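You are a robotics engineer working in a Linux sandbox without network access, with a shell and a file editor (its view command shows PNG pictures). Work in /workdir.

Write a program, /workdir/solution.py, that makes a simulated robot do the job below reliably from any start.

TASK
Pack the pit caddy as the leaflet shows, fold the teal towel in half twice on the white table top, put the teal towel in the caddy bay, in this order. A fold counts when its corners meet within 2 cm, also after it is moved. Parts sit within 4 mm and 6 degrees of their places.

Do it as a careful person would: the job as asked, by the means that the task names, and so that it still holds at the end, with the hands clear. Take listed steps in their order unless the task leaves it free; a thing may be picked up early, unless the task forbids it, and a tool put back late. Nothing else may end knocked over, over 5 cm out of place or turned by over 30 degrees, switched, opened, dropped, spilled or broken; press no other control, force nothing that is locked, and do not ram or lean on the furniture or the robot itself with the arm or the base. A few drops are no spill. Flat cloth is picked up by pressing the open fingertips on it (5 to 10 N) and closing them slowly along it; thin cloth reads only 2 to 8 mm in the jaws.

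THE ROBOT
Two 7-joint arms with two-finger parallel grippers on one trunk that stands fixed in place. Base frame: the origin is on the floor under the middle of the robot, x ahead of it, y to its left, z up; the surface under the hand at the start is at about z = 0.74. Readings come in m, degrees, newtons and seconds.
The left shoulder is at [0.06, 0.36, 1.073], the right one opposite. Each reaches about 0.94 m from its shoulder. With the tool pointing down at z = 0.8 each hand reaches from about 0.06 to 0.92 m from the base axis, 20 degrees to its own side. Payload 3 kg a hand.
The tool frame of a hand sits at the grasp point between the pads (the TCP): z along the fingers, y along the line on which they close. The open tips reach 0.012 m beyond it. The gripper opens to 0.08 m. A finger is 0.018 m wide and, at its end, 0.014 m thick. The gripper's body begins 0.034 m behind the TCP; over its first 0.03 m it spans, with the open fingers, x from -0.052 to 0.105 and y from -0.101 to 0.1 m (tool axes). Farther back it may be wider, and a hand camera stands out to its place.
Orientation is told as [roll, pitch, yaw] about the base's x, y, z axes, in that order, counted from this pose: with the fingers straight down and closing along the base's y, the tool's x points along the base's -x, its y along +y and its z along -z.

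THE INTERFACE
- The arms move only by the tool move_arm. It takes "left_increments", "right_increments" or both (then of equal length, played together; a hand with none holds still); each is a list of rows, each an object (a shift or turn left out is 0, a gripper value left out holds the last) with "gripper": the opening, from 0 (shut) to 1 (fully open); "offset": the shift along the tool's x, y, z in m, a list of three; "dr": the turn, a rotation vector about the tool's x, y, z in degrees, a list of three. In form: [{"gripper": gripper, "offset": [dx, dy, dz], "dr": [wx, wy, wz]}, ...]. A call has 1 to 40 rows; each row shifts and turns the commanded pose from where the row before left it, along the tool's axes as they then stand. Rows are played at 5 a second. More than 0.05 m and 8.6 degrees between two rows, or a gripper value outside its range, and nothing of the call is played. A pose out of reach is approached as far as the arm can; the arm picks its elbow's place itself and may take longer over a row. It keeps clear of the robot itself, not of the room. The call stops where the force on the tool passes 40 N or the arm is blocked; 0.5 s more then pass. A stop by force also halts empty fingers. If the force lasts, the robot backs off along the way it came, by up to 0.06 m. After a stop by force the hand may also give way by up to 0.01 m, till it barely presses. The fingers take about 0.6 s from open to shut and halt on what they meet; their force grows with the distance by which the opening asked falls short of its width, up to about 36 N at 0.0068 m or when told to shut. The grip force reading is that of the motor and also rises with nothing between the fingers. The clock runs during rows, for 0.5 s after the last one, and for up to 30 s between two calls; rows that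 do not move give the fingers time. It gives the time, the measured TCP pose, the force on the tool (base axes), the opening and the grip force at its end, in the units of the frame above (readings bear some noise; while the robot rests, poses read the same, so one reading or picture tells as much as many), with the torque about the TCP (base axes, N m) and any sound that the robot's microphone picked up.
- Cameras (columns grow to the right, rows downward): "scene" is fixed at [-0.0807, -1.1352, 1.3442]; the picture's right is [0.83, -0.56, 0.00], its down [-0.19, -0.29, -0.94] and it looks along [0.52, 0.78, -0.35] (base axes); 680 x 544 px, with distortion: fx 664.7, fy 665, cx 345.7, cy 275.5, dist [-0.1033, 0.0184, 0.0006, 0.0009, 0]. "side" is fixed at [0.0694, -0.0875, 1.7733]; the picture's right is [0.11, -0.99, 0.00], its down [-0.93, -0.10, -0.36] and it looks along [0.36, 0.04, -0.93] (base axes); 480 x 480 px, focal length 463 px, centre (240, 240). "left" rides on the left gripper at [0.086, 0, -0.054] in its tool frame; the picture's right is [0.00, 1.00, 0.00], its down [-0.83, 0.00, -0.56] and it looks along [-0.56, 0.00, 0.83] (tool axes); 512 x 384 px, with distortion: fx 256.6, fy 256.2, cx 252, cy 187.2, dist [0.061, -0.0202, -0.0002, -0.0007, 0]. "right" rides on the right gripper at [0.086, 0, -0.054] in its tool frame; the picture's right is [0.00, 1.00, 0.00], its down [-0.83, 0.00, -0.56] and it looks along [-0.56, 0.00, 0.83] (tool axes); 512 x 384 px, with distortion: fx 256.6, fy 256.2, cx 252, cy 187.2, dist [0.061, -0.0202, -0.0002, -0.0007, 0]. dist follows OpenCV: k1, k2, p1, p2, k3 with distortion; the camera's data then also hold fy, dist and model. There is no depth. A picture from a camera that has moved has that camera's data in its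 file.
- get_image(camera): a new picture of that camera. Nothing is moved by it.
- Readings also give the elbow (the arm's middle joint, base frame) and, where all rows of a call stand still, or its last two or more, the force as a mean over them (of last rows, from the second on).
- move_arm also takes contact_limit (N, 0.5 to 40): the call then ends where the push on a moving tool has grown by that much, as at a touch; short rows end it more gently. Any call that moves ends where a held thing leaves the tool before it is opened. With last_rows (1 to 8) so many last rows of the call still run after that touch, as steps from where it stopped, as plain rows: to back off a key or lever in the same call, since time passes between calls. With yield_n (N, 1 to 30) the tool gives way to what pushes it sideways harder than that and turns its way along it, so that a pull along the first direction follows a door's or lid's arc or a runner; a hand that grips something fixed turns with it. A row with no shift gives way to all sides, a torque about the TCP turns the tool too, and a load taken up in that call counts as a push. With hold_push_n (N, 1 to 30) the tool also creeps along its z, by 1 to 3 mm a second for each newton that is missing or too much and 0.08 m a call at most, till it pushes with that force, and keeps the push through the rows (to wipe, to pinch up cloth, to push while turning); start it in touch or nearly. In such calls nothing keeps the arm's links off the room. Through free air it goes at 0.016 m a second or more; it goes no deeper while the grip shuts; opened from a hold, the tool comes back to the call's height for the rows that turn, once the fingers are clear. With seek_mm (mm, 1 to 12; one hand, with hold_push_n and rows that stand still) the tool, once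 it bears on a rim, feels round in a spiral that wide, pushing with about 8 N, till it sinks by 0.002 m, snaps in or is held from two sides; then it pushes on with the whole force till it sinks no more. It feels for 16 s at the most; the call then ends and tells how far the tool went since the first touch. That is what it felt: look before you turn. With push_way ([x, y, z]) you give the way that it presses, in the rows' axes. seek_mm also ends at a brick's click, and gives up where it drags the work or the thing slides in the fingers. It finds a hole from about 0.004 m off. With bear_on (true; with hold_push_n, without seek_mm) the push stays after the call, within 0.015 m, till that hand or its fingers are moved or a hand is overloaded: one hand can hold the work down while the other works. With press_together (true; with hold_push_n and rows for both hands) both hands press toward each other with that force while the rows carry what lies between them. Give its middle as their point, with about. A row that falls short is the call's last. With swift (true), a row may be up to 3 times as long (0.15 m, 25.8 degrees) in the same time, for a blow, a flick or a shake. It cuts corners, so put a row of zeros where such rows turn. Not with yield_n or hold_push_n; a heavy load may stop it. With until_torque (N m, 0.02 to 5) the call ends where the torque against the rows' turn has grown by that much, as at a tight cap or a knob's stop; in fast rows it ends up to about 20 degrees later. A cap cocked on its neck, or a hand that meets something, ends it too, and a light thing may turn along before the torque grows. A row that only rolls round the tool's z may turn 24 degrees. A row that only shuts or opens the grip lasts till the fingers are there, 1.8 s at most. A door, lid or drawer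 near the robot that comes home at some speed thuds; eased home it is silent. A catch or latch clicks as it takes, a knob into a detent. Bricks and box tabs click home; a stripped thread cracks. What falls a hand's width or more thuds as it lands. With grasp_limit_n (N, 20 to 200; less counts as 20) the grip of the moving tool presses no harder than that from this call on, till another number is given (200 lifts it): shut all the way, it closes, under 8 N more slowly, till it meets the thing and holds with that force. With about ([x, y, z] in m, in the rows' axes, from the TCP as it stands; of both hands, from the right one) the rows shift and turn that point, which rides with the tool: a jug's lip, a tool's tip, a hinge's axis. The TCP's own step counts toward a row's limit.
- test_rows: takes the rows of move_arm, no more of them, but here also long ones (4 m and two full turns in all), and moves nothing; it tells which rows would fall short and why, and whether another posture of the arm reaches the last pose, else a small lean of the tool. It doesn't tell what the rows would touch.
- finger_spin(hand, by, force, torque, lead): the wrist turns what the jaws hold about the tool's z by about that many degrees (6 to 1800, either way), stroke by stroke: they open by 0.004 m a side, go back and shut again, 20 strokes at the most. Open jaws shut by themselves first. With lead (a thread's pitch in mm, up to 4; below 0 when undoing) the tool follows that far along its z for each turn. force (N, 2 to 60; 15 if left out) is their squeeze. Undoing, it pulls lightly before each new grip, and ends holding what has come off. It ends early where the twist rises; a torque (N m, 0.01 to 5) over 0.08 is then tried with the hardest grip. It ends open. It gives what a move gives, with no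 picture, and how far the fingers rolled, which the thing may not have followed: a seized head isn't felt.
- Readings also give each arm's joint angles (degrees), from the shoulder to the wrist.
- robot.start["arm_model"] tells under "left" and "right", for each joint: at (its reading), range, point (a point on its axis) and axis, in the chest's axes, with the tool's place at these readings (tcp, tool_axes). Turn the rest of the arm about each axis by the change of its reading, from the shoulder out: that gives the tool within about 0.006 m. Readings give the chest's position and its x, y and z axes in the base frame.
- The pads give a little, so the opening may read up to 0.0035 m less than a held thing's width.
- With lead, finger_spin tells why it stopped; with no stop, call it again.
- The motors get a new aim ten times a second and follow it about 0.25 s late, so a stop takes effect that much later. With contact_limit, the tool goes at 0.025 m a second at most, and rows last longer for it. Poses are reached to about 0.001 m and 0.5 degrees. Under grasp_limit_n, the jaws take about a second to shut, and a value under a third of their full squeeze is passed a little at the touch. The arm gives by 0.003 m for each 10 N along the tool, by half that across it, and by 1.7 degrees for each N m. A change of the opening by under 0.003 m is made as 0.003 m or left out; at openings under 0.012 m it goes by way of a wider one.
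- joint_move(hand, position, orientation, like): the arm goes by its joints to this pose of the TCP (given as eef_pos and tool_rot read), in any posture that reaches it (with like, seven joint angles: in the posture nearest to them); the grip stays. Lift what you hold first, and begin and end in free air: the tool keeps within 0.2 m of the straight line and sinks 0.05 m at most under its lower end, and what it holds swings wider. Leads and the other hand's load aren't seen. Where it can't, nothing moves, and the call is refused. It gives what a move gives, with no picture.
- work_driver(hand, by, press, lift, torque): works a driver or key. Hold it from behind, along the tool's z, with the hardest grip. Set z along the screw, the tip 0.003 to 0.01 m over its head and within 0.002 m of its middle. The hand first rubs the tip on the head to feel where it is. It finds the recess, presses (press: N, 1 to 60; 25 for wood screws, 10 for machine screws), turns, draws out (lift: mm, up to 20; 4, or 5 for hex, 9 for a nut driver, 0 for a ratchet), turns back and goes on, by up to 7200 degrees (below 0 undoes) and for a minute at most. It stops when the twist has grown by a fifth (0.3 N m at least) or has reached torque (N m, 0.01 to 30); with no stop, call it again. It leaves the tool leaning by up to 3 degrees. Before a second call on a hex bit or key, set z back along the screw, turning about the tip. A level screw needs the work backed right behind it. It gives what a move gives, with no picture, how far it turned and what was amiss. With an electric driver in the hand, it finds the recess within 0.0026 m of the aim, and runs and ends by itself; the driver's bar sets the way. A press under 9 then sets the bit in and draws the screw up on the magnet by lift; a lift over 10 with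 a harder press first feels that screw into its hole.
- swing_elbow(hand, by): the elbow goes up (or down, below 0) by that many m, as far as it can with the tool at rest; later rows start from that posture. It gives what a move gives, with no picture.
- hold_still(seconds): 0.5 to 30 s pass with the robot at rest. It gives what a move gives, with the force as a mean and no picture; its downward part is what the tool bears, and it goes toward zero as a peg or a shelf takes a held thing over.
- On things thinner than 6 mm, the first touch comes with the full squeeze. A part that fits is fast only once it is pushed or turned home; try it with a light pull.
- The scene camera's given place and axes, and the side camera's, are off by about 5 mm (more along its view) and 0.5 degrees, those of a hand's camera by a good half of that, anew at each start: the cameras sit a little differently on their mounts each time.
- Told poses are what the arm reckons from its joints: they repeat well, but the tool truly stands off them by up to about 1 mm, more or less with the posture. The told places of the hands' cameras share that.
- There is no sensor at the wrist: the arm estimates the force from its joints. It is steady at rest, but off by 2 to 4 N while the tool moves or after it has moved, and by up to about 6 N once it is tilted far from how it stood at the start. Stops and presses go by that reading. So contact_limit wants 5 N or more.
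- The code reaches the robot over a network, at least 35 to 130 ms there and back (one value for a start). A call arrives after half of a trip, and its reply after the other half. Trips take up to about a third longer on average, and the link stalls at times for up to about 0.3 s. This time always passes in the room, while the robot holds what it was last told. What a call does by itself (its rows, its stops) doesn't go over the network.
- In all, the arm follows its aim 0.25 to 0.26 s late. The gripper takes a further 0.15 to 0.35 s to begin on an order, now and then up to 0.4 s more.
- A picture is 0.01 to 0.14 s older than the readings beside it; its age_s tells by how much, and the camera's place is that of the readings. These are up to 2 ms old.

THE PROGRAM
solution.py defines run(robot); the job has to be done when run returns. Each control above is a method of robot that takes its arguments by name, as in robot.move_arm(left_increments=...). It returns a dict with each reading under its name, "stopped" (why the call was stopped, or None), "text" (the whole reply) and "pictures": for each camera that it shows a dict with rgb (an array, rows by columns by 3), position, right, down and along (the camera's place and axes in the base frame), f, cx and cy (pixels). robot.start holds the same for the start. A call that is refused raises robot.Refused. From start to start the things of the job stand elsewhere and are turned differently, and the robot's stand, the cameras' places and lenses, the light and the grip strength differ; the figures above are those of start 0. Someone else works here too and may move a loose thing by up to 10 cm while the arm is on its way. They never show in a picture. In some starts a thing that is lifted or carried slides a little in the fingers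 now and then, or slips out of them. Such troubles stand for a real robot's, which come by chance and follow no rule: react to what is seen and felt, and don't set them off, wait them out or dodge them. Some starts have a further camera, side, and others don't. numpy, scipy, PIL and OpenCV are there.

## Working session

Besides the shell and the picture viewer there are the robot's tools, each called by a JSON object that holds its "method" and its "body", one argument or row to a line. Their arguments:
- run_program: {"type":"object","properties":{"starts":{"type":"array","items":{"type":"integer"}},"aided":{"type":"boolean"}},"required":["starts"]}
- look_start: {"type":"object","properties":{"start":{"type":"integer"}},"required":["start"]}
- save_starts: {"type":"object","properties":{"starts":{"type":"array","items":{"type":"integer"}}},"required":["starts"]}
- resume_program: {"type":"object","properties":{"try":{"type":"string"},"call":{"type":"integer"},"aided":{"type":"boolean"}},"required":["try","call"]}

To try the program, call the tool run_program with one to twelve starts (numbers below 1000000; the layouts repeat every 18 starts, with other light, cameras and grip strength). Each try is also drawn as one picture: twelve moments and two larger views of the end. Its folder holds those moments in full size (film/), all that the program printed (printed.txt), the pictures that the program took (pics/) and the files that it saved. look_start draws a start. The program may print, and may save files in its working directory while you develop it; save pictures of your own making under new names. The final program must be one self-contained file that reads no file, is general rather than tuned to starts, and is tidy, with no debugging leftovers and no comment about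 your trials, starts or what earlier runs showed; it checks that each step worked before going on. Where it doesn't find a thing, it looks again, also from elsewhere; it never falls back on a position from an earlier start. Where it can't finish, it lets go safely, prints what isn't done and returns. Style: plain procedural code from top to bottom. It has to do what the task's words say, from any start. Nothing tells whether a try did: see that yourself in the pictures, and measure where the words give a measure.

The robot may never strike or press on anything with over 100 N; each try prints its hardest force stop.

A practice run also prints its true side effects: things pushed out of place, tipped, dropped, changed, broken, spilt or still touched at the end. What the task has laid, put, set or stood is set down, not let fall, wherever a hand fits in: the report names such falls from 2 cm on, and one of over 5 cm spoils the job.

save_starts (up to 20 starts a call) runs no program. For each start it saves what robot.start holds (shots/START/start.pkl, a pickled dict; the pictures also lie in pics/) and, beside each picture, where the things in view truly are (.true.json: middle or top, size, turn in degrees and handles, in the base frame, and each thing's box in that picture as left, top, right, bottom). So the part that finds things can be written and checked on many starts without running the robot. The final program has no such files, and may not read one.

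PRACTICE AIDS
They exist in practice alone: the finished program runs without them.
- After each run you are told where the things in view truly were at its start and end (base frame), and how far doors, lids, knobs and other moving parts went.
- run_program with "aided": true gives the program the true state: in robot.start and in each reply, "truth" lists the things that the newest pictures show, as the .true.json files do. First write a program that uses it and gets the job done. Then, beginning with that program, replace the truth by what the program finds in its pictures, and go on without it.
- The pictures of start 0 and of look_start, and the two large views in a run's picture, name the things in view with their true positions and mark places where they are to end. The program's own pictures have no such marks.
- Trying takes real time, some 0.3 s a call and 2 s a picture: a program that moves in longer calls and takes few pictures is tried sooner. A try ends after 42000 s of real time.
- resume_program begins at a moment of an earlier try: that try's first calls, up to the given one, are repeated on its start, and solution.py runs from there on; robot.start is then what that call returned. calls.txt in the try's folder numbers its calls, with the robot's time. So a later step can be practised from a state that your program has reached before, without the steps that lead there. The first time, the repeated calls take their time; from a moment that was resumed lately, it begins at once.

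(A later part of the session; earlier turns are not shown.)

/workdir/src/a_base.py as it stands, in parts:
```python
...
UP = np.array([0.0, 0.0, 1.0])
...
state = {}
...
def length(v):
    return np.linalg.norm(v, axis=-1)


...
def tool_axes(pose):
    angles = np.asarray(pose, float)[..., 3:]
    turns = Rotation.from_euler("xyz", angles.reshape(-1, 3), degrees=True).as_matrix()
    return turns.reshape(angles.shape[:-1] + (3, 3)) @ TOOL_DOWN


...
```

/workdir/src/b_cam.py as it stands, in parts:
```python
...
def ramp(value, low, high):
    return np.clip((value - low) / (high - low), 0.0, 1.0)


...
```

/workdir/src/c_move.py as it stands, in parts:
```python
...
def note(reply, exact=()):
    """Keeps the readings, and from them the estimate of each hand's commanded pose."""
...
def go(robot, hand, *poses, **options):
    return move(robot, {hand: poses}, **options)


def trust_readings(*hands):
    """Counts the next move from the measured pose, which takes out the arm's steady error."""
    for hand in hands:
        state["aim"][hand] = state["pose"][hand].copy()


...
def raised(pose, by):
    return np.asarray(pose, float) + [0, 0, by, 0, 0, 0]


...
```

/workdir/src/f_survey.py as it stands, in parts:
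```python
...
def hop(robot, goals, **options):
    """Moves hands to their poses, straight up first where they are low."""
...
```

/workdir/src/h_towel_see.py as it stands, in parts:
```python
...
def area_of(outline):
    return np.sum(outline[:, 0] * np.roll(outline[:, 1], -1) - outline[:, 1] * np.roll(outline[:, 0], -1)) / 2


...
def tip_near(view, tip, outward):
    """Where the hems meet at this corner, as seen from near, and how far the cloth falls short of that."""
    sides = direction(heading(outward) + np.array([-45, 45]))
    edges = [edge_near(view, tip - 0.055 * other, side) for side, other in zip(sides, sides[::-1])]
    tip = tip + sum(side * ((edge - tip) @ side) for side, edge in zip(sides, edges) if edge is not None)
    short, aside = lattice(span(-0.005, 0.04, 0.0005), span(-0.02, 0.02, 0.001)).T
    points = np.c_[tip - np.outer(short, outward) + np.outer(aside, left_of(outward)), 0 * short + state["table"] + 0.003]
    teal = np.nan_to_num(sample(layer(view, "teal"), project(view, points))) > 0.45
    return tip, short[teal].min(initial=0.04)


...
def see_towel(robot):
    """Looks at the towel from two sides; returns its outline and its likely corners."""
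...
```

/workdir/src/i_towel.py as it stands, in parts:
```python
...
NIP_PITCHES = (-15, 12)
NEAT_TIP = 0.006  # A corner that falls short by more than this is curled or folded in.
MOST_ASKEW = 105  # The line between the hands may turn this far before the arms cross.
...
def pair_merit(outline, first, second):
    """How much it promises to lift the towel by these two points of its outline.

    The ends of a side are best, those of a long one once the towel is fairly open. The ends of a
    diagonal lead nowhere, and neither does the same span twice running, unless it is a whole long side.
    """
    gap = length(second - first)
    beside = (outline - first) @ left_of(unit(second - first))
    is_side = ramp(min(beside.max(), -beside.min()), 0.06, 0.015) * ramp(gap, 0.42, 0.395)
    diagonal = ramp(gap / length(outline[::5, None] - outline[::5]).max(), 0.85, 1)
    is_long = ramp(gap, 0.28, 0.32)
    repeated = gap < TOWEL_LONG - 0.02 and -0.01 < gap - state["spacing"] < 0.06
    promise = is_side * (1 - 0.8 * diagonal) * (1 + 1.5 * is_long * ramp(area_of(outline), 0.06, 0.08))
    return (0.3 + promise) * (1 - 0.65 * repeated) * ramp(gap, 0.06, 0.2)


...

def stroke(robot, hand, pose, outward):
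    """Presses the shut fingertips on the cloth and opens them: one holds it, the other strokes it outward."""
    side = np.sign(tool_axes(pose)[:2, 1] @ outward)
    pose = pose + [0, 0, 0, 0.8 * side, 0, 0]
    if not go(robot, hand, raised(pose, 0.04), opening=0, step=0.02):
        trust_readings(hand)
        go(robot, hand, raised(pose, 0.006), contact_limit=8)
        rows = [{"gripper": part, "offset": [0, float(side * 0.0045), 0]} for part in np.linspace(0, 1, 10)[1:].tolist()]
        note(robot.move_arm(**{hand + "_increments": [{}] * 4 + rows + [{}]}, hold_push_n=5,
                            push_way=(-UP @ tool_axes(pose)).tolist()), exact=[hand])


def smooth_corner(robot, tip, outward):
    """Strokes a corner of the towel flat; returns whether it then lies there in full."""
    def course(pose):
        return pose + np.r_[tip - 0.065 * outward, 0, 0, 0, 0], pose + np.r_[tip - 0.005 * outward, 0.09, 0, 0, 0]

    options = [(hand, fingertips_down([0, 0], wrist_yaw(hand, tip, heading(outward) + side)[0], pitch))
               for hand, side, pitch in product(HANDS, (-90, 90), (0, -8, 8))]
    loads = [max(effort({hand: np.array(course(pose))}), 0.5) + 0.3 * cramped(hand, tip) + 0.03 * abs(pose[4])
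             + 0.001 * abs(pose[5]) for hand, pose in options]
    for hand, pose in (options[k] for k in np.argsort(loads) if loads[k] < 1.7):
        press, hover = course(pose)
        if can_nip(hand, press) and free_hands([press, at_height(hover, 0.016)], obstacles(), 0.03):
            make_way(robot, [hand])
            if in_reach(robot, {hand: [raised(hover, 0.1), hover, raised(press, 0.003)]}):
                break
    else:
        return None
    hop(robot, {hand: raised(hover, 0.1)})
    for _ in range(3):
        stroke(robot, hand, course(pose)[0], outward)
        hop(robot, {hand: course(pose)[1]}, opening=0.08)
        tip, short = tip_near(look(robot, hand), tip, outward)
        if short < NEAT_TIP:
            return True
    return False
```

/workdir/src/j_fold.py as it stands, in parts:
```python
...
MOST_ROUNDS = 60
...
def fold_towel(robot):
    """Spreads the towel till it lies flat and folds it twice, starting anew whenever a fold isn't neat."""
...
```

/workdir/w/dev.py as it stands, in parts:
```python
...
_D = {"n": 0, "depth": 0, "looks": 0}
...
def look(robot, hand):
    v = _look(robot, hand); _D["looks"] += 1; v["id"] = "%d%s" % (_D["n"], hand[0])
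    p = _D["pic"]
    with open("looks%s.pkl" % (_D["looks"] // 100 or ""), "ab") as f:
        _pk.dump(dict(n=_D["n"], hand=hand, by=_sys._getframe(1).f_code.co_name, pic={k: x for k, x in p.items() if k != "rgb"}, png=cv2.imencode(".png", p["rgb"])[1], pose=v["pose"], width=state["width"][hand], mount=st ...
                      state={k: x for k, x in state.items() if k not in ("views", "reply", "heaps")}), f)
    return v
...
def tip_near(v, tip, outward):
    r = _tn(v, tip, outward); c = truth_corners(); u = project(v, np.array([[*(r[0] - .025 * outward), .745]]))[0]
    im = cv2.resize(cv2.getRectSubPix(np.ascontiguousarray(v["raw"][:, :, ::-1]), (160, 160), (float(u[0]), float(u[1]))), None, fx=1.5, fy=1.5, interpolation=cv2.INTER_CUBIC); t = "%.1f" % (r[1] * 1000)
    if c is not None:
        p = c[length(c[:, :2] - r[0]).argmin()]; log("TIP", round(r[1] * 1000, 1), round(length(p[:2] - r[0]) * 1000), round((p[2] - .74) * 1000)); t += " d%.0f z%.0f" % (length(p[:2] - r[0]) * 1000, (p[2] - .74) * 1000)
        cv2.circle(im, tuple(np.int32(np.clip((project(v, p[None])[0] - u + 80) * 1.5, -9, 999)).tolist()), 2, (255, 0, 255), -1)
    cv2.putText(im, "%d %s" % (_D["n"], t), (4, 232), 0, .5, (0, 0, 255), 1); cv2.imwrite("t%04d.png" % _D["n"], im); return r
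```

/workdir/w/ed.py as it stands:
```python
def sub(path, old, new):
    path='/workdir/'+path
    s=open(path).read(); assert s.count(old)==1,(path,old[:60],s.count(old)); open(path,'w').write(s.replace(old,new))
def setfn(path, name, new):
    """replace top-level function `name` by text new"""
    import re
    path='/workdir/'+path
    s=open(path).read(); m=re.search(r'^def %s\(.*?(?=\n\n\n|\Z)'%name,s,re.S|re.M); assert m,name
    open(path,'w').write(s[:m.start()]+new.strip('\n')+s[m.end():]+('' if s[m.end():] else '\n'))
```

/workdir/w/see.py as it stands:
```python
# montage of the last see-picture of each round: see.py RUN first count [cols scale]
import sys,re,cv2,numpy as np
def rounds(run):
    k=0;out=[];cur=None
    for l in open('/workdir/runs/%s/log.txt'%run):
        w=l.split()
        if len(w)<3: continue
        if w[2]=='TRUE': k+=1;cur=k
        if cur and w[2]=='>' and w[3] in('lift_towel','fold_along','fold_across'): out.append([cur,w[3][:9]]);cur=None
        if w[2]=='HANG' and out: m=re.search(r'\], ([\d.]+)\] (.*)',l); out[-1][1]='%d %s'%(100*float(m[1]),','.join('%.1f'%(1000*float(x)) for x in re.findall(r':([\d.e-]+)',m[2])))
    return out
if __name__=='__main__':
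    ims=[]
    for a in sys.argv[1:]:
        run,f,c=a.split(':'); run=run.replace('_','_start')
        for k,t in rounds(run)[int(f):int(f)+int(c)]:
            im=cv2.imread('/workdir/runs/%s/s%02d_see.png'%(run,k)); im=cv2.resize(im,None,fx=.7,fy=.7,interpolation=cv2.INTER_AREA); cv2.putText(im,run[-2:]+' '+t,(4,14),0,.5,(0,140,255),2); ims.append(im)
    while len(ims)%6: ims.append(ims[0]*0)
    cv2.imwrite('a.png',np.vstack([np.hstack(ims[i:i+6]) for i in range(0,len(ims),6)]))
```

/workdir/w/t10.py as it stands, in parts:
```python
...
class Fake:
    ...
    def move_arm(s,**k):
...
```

View /workdir/w/a.png

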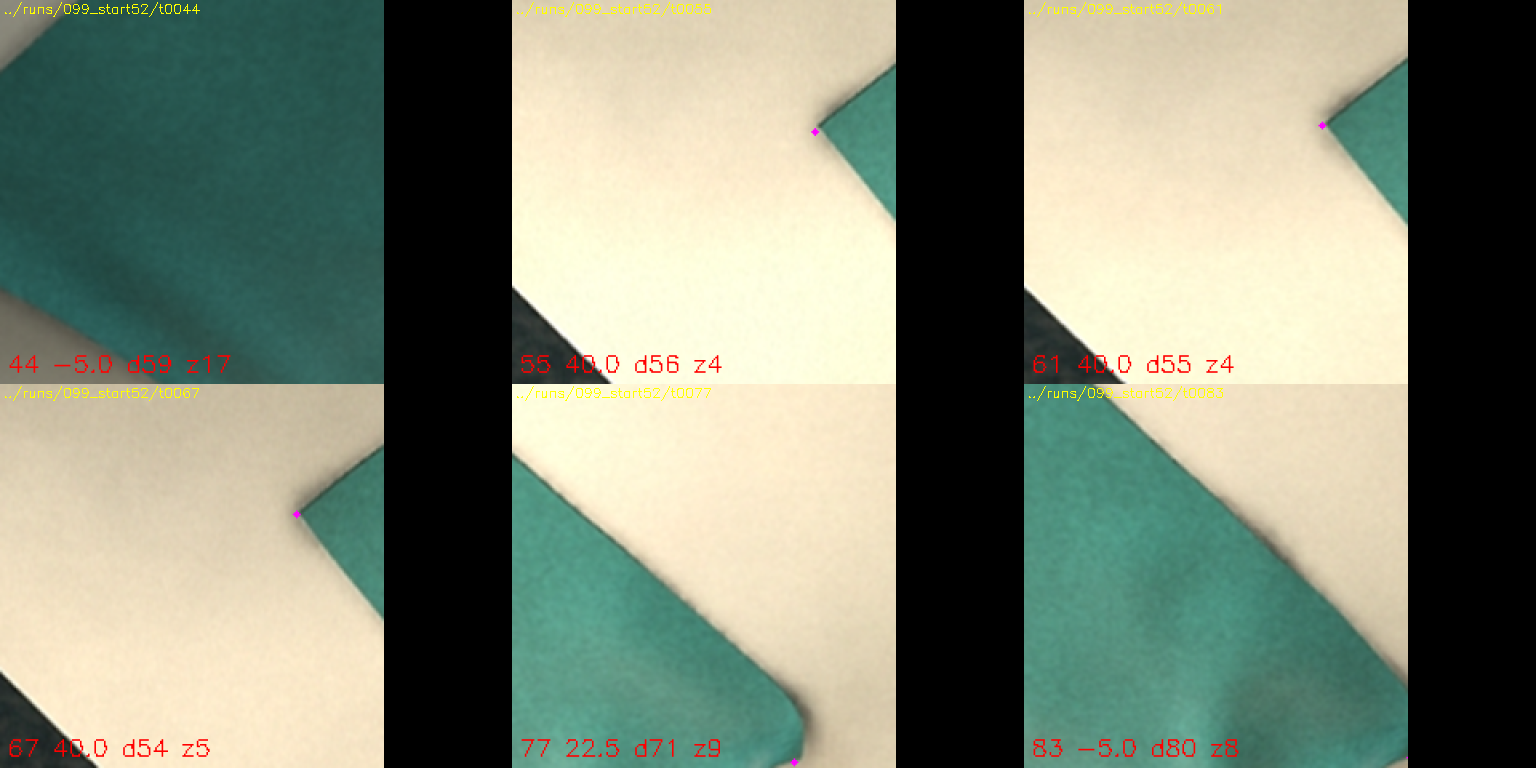

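```bash
cd /workdir/w; python3 see.py 099_52:0:9; cat t32.py | head -30; python3 t32.py 097 | cut -c1-220
```

```text
import glob,re,sys,numpy as np
np.set_printoptions(suppress=True,linewidth=200)
num=lambda s:np.array([float(x) for x in re.findall(r'-?\d+\.?\d*(?:e-?\d+)?',s)])
for f in sorted(sum([glob.glob('../runs/%s_*/log.txt'%r) for r in sys.argv[1:]],[])):
    pend=None; var=''
    for l in open(f):
        if ' VARIANT ' in l: var='V'+l.split('VARIANT')[1].strip(); order=None
        if ' DRAW ' in l: var=' d'+l.split('DRAW')[1].strip()
        if ' GAP ' in l and 'none' not in l:
            v=num(l.split('GAP')[1]); c=v[1:].reshape(4,3)
            if v[0]<80: pend='%s %s %-7s %-5s %3d  along %s lat %s z %s'%(f[17:19],l[:4],var,l.split('GAP')[1].split()[0],v[0],*[' '.join('%4d'%q for q in c[:,k]) for k in range(3)])
            var=''
        if ' RECT ' in l and pend: print(pend,num(l.split('RECT')[1].split('->')[0])); pend=None
50  855         table  17  along   -5    3    6   -4 lat    1   -3    5   -2 z    2   16    1    1 [196.  137.  203.  136.    3.6]
50  881  d175   table  25  along   -8    7    5   -4 lat    0  -12    9    3 z    6   14    1    2 [196.  139.  202.  137.    4.1]
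50  905  d85    bay    22  along   -4    7    2   -4 lat    2  -12    6    4 z   10   17    5    7 [202.  139.  202.  138.    2.7]
51  592         table  14  along    8   -2   -6   -1 lat   -1    3   -1   -2 z    1    1    3    4 [200. 140. 198. 137.   3.]
51  615  d175   table   8  along    4   -3   -3    2 lat   -2    3    0   -1 z    1    1    4    5 [200.  138.  197.  138.    2.1]
51  639  d85    bay     6  along    1   -2   -2    2 lat   -2    2   -1    1 z    5    6    8   10 [203.  140.  202.  140.    2.3]
51 1016         table  41  along   -7   22   -8   -7 lat    6    9  -10   -5 z    4    4   24    1 [199.  149.  205.  138.    8.3]
52  717         table  25  along   -3    8    0   -6 lat    0   -4    7   -2 z    4    1   21   16 [197. 146. 203. 134.   8.]
52  741  d175   table  21  along   -3    5    3   -4 lat    2    1    3   -5 z    6    1   22   17 [199. 139. 198. 135.   3.]
52  765  d85    bay    22  along   -1    0    2   -1 lat    3    2   -1   -4 z   12    6   28   20 [201. 141. 201. 138.   2.]
53 1025         table  35  along   -5   -7  -12   23 lat   -1   -3    2    2 z   32   10   10   13 [197.  142.  202.  138.    3.6]
53 1045  d140   table  20  along   -1   -3   -8   11 lat   -3   -3    4    1 z   18    1    2    2 [197.  143.  199.  138.    3.7]
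53 1071  d85    bay    17  along    2    0   -3    0 lat   -3   -4    3    3 z   23    7    8    7 [203.  146.  203.  139.    4.5]
54  967         table  46  along   -8    3   -9   14 lat   -3   29  -10  -16 z   13    7    7    1 [200.  141.  205.  137.    5.9]
55 1112         table  18  along   -3   -2    7   -2 lat   -5   -7    7    6 z    1    2    1    1 [202.  145.  199.  137.    8.2]
55 1138  d175   table  30  along   -2   -7   18   -8 lat    1    2   -7    4 z    1    4    9    1 [199.  151.  193.  141.   16.1]
55 1160  d85    bay    34  along   -3   -5   12   -5 lat    5    8  -22    9 z    6   10    5    5 [200.  161.  207.  136.   15.8]
56  558         table  12  along    6   -3   -4    1 lat    3    6   -4   -5 z    1    1    3    6 [198.  147.  201.  137.    8.3]
56  586  d175   table  11  along    5   -4   -3    1 lat    2    5   -4   -3 z    1    1    3    7 [200.  144.  199.  138.    5.2]
56  611  d85    bay     9  along    4   -1   -2    0 lat    1    4   -4   -2 z    5    5    8   11 [203.  144.  203.  139.    3.8]
56 1174         table  30  along    1   12   -6   -7 lat   -1   -4    2    3 z    1    1   24    1 [199.  139.  201.  137.    4.1]
56 1205  d140   table  28  along    0    7   -2   -5 lat   -1   -5    4    3 z    1    1   26    2 [199. 139. 200. 137.   5.]
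56 1230  d85    bay    27  along    2    1    0   -4 lat   -3   -4    4    2 z    7    5   31    9 [202.  142.  203.  138.    3.4]
57  725         table  28  along   -8   -4    4    8 lat    7   -1    8  -14 z   14   16    1    5 [200.  136.  197.  138.    2.8]
57  750  d175   table  28  along   -8   -4    0   12 lat    5   -2    7  -11 z   14   17    1    5 [201.  137.  197.  138.    3.5]
57  774  d85    bay    26  along   -4   -1   -3    8 lat    9   -5    8  -12 z   17   22    5   10 [203.  140.  203.  139.    2.5]
58  568         table  19  along    6   -6   -5    6 lat   -2   10   -3   -5 z    1    1    1    4 [203.  143.  196.  138.    5.7]
58  588  d160   table  17  along    6   -4   -4    3 lat   -3   10   -3   -5 z    1    1    1    3 [202. 142. 198. 138.   4.]
58  614  d85    bay    12  along    4   -3   -2    0 lat   -2    8   -3   -2 z    5    5    5    7 [204.  143.  201.  138.    3.4]
58  850         table  26  along  -11   -3    0   14 lat    1    2   -4    1 z    7    1    1    1 [200.  140.  194.  137.    4.4]
58  869  d175   table  19  along   -6   -3   -1   10 lat    1    1   -2   -1 z   10    1    1    1 [198.  138.  196.  137.    3.7]
58  893  d85    bay    12  along   -2   -1    0    3 lat    2    0   -3    0 z   16    8    6    5 [201.  140.  202.  139.    2.9]
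58 1135         table  26  along    1    4  -12    6 lat   -2    2   -2    3 z    1    3    8   26 [200.  137.  199.  139.    4.8]
58 1156  d160   table  31  along    0   -2   -8    9 lat   -5    0   -1    7 z    1    3   14   28 [199.  136.  199.  138.    2.5]
58 1186  d85    bay    35  along   -2   -5   -6   12 lat   -5   -3   -1   10 z    5    6   17   34 [204.  139.  201.  138.    3.7]
59  611         table  26  along   -9   -3   15   -3 lat    3    3   -8    3 z    1    4    1    1 [203.  142.  200.  137.    7.1]
59  630  d140   table  22  along   -7   -1   12   -4 lat    3    3   -8    2 z    2    5    1    1 [201.  142.  199.  137.    7.6]
59  656  d85    bay    65  along  -16   43   -9  -17 lat   -2    9   -7   -1 z    8   30    5    7 [199.  139.  206.  140.    4.1]
60 1099         table  69  along  -16  -18   -7   41 lat   -6  -11   -7   25 z   14    1    1    2 [211.  166.  200.  140.   26.1]
```

View /workdir/w/a.png

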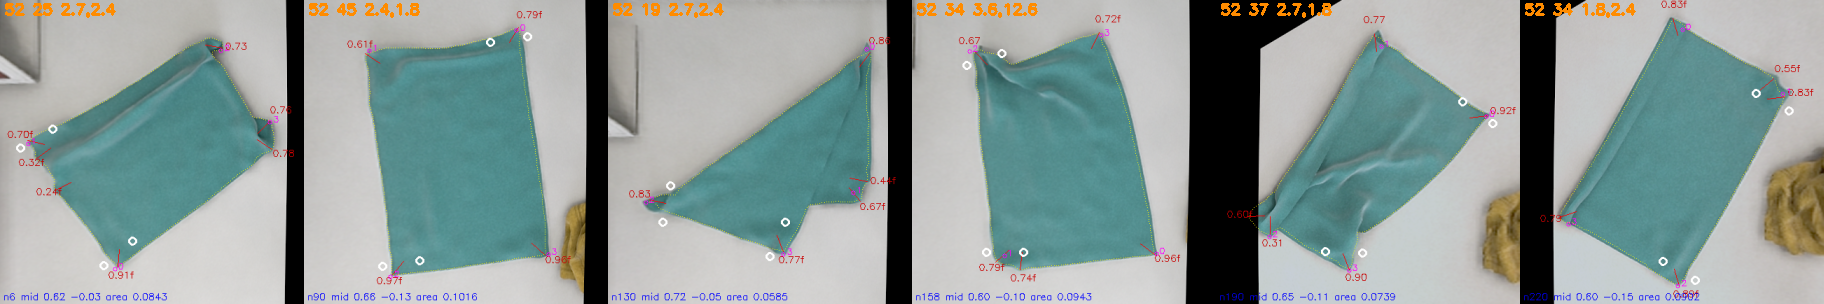

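```bash
cd /workdir/w; python3 seq.py 097; python3 see.py 097_53:0:18; cat seq.py
```

```text
097_start50 one 32 F giveup(228,226) 36 F(7,17) one 15 23 28 34 f! 35 32 f! 35 F(21,12) Xl[4.2,4.5] T17 T25 B22 | one 29 33 31 31 31 29 31 32
097_start51 35 34 F(7,3) Xl[3.2,4.8] T14 T8 B6 | one 19 31 36 33 F(32,52) 36 37 37 35 35 F(26,13) Xl[3.2,4.6] T41 | l 15 15 one one 20 30
097_start52 one l 33 21 31 32 30 32 37 34 F(5,10) Xr[4.5,4.2] T25 T21 B22 | one 30 29 f! 36 F(20,23) 37 35 36 40 33 31 36
097_start53 one one 41 37 39 23 34 F(9,5) Xl[3.2,4.3] giveup 25 27 33 F giveup(145,142) 36 F(22,9) Xl[4.1,4.6] T35 T20 B17 | one 42 31 16 45 21 32 17
097_start54 one 40 19 one 26 one 43 45 22 30 l 35 40 F(33,18) Xl[3.9,3.9] T46 | 13 one 30 21 37 35 33 F(30,14) Xl[3.3,4.5] giveup
097_start55 26 32 32 33 36 F(3,3) Xl[2.9,4.4] T18 T30 B34 | one 23 36 32 33 43 28 one 34 20 29 37 36 35 l 37 35
097_start56 one 28 35 F(4,5) Xl[3.4,7.0] T12 T11 B9 | one 27 21 34 F(6,31) Xl[3.7,11.8] T145 | 15 20 15 29 30 30 36 34 F(2,21) Xl[4.1,5.0] T30 T28 B27 |
097_start57 one 27 34 25 37 37 38 F(3,36) Xl[3.0,5.1] T28 T28 B26 | one 29 29 29 23 34 f! 35 32 f! 36 34 F(41,36) 36 35 34 35
097_start58 one one 30 F(6,21) Xl[2.9,4.6] T19 T17 B12 | one 23 39 17 31 F(9,9) Xl[4.4,6.6] T26 T19 B12 | one 30 33 40 35 F(8,27) Xl[2.9,4.6] T26 T31 B35 | one 27 39 21 28
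097_start59 one 34 28 32 F(6,17) Xl[4.6,4.1] T26 T22 B65 | one 31 31 26 27 27 33 32 33 34 34 34 34 40 32 35 31 31
097_start60 20 l l 32 27 27 27 34 F(14,4) x! 34 F(43,38) 38 F(43,49) 35 37 35 39 F(17,12) Xl[2.8,3.1] T69 | 16 38 20 31 29
097_start61 
import sys,re,glob,numpy as np
def arr(s): return np.array([float(x) for x in re.findall(r'-?\d+\.?\d*(?:e-?\d+)?',s)])
for d in sorted(sum((glob.glob('/workdir/runs/%s*'%a) for a in sys.argv[1:]),[])):
    out=[];tc=None;last=None
    for l in open(d+'/log.txt'):
        w=l.split()
        if len(w)<3: continue
        if w[2]=='TRUE':
            tc=arr(l[l.index('['):l.index(']')]).reshape(4,3)
            if last=='F':
                out[-1]+='(%d,%d)'%tuple(1000*np.linalg.norm(tc[[0,2]]-tc[[1,3]],axis=1)); last=None
        elif w[2]=='HANG':
            m=re.search(r'\[\[(.*?)\], ([\d.]+)',l); n=len(m[1].split(',')) if m[1] else 0
            if out and out[-1]=='l': out[-1]='%d'%(100*float(m[2])) if n==2 else 'one' if n else 'lost'
        elif w[2]=='>' and w[3]=='lift_towel': out.append('l')
        elif w[2]=='>' and w[3]=='fold_along': out.append('F'); last='F'
        elif w[2]=='fold_along' and 'False' in l: out[-1]='f!'; last=None
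        elif w[2]=='>' and w[3]=='fold_across': out.append('X')
        elif w[2]=='>' and w[3]=='smooth_towel': out.append('S')
        elif w[2]=='smooth_corner': out[-1]+={'True':'+','False':'-','None':'?'}[w[4]]
        elif w[2]=='free_hems' and l.count('[[')>0 and not(out and out[-1][0]=='S'): out.append('h')
        elif w[2]=='fold_across' and 'False' in l: out[-1]='x!'
        elif w[2]=='RIDGE': out[-1]+='%s[%s]'%(w[3][0],','.join('%.1f'%(1000*x) for x in arr(w[5])[::1 if w[3]=='left' else -1]))
        elif w[2]=='>' and w[3]=='give_up': out.append('giveup')
        elif w[2]=='GAP': out.append('%s%s'%(w[3][0].upper(),w[4]))
        elif w[2]=='draw_packet' and 'False' in l: out.append('d!')
        elif w[2]=='STOWED': out.append('|')
    print(d[-11:],' '.join(out))
```

View /workdir/w/a.png

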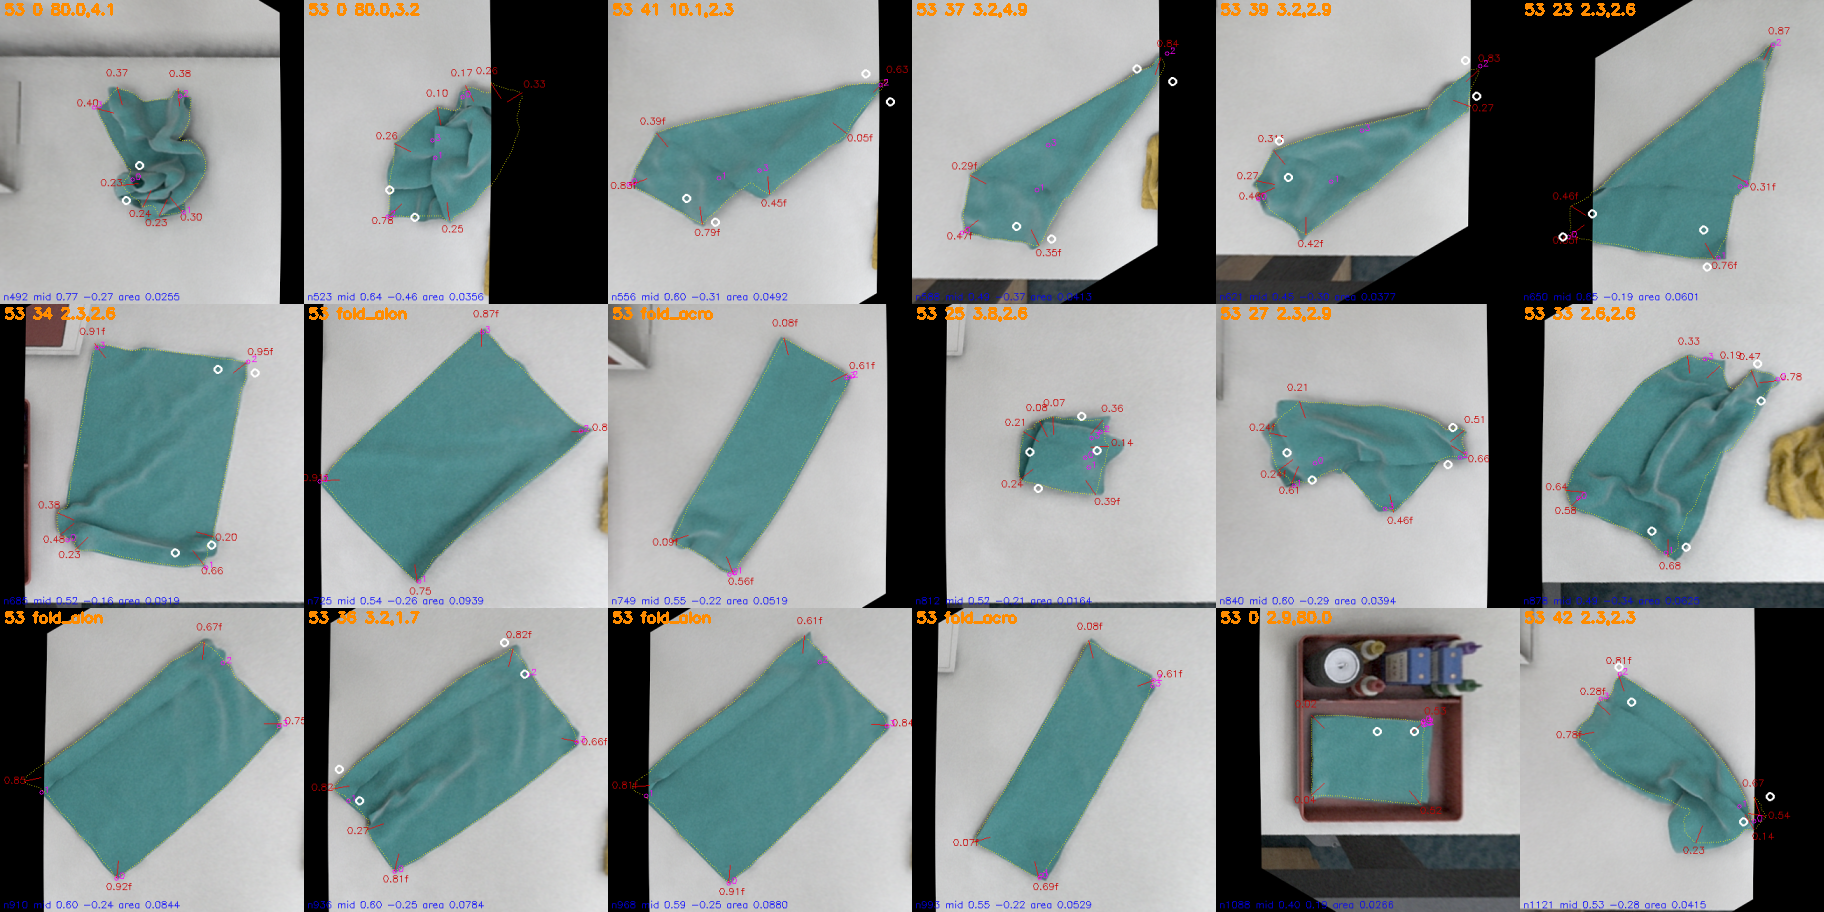

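```bash
cd /workdir/w; cat > p7.py <<'EOF'
from ed import *
I='../src/i_towel.py'; H='../src/h_towel_see.py'; J='../src/j_fold.py'
setfn(I,'stroke','''def stroke(robot, hand, pose, outward):
    """Presses the shut fingertips on the cloth and opens them.

    One holds the cloth down; the other skims outward just over it, and presses where it arrives.
    """
    side = float(np.sign(tool_axes(pose)[:2, 1] @ outward))
    pose = pose + [0, 0, 0, STROKE_ROLL * side, 0, 0]
    if not go(robot, hand, raised(pose, 0.04), opening=0, step=0.02):
        trust_readings(hand)
        go(robot, hand, raised(pose, 0.006), contact_limit=8)
        skim = [{"gripper": part, "offset": [0, side * 0.04 / 9, 0]} for part in np.linspace(0, 1, 10)[1:].tolist()]
        rows = [{}] * 4 + skim + [{}, {"dr": [side * 1.7 * STROKE_ROLL, 0, 0]}] + [{}] * 3
        note(robot.move_arm(**{hand + "_increments": rows}, hold_push_n=5,
                            push_way=(-UP @ tool_axes(pose)).tolist()), exact=[hand])
''')
sub(I,'NEAT_TIP = ','STROKE_ROLL = 1.8\nNEAT_TIP = ')
sub(I,'tip - 0.065 * outward','tip - 0.085 * outward')
sub(I,"    return (0.3 + promise) *","    return (0.01 + 0.29 * ramp(area_of(outline), 0.09, 0.07) + promise) *")
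sub(I,'''        if short < NEAT_TIP:
            return True
    return False''','''        if not NEAT_TIP <= short < np.inf:
            break
    return short < NEAT_TIP''')
sub(H,'''    tip = tip + sum(side * ((edge - tip) @ side) for side, edge in zip(sides, edges) if edge is not None)
''','''    if any(edge is None for edge in edges):
        return tip, np.inf
    tip = tip + sum(side * ((edge - tip) @ side) for side, edge in zip(sides, edges))
''')
EOF
python3 p7.py; cat > e1.py <<'EOF'
CKPT = 197
_st = stroke
def stroke(robot, hand, pose, outward):
    if _D.get("tipat") is None or length(_D["tipat"] - pose[:2]) > .05:
        tip = pose[:2] + .085 * outward
        hop(robot, {hand: np.r_[tip - .005 * outward, pose[2] + .09, pose[3:]]}, opening=.08); tip_near(look(robot, hand), tip, outward)
    _D["tipat"] = pose[:2]
    _st(robot, hand, pose, outward)
def experiment(robot):
    state.update(way=state["_way"], turned=False, rounds=MOST_ROUNDS - 5)
    with suppress(Unfinished): fold_towel(robot)
    see_towel(robot)
EOF
cd ..; ./build.sh w/dev.py w/exp.py w/e1.py | tail -3
```

```text
undefined set() shadow {('straight_run', 'run'), ('fill_seat', 'lift'), ('add', 'shift'), ('project', 'flat'), ('fold_towel', 'flat'), ('sight_lines', 'flat'), ('finger_mask', 'block'), ('likeness', 'product'), ('seat_goal', 'lift')}
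unused ['on_level'] long lines 17
2559 solution.py
Traceback (most recent call last):
  File "/workdir/w/p7.py", line 3, in <module>
    setfn(I,'stroke','''def stroke(robot, hand, pose, outward):
    ~~~~~^^^^^^^^^^^^^^^^^^^^^^^^^^^^^^^^^^^^^^^^^^^^^^^^^^^^^^
        """Presses the shut fingertips on the cloth and opens them.
        ^^^^^^^^^^^^^^^^^^^^^^^^^^^^^^^^^^^^^^^^^^^^^^^^^^^^^^^^^^^
    ...<11 lines>...
                                push_way=(-UP @ tool_axes(pose)).tolist()), exact=[hand])
                                ^^^^^^^^^^^^^^^^^^^^^^^^^^^^^^^^^^^^^^^^^^^^^^^^^^^^^^^^^
    ''')
    ^^^^
  File "/workdir/w/ed.py", line 8, in setfn
    s=open(path).read(); m=re.search(r'^def %s\(.*?(?=\n\n\n|\Z)'%name,s,re.S|re.M); assert m,name
      ~~~~^^^^^^
FileNotFoundError: [Errno 2] No such file or directory: '/workdir/../src/i_towel.py'
```

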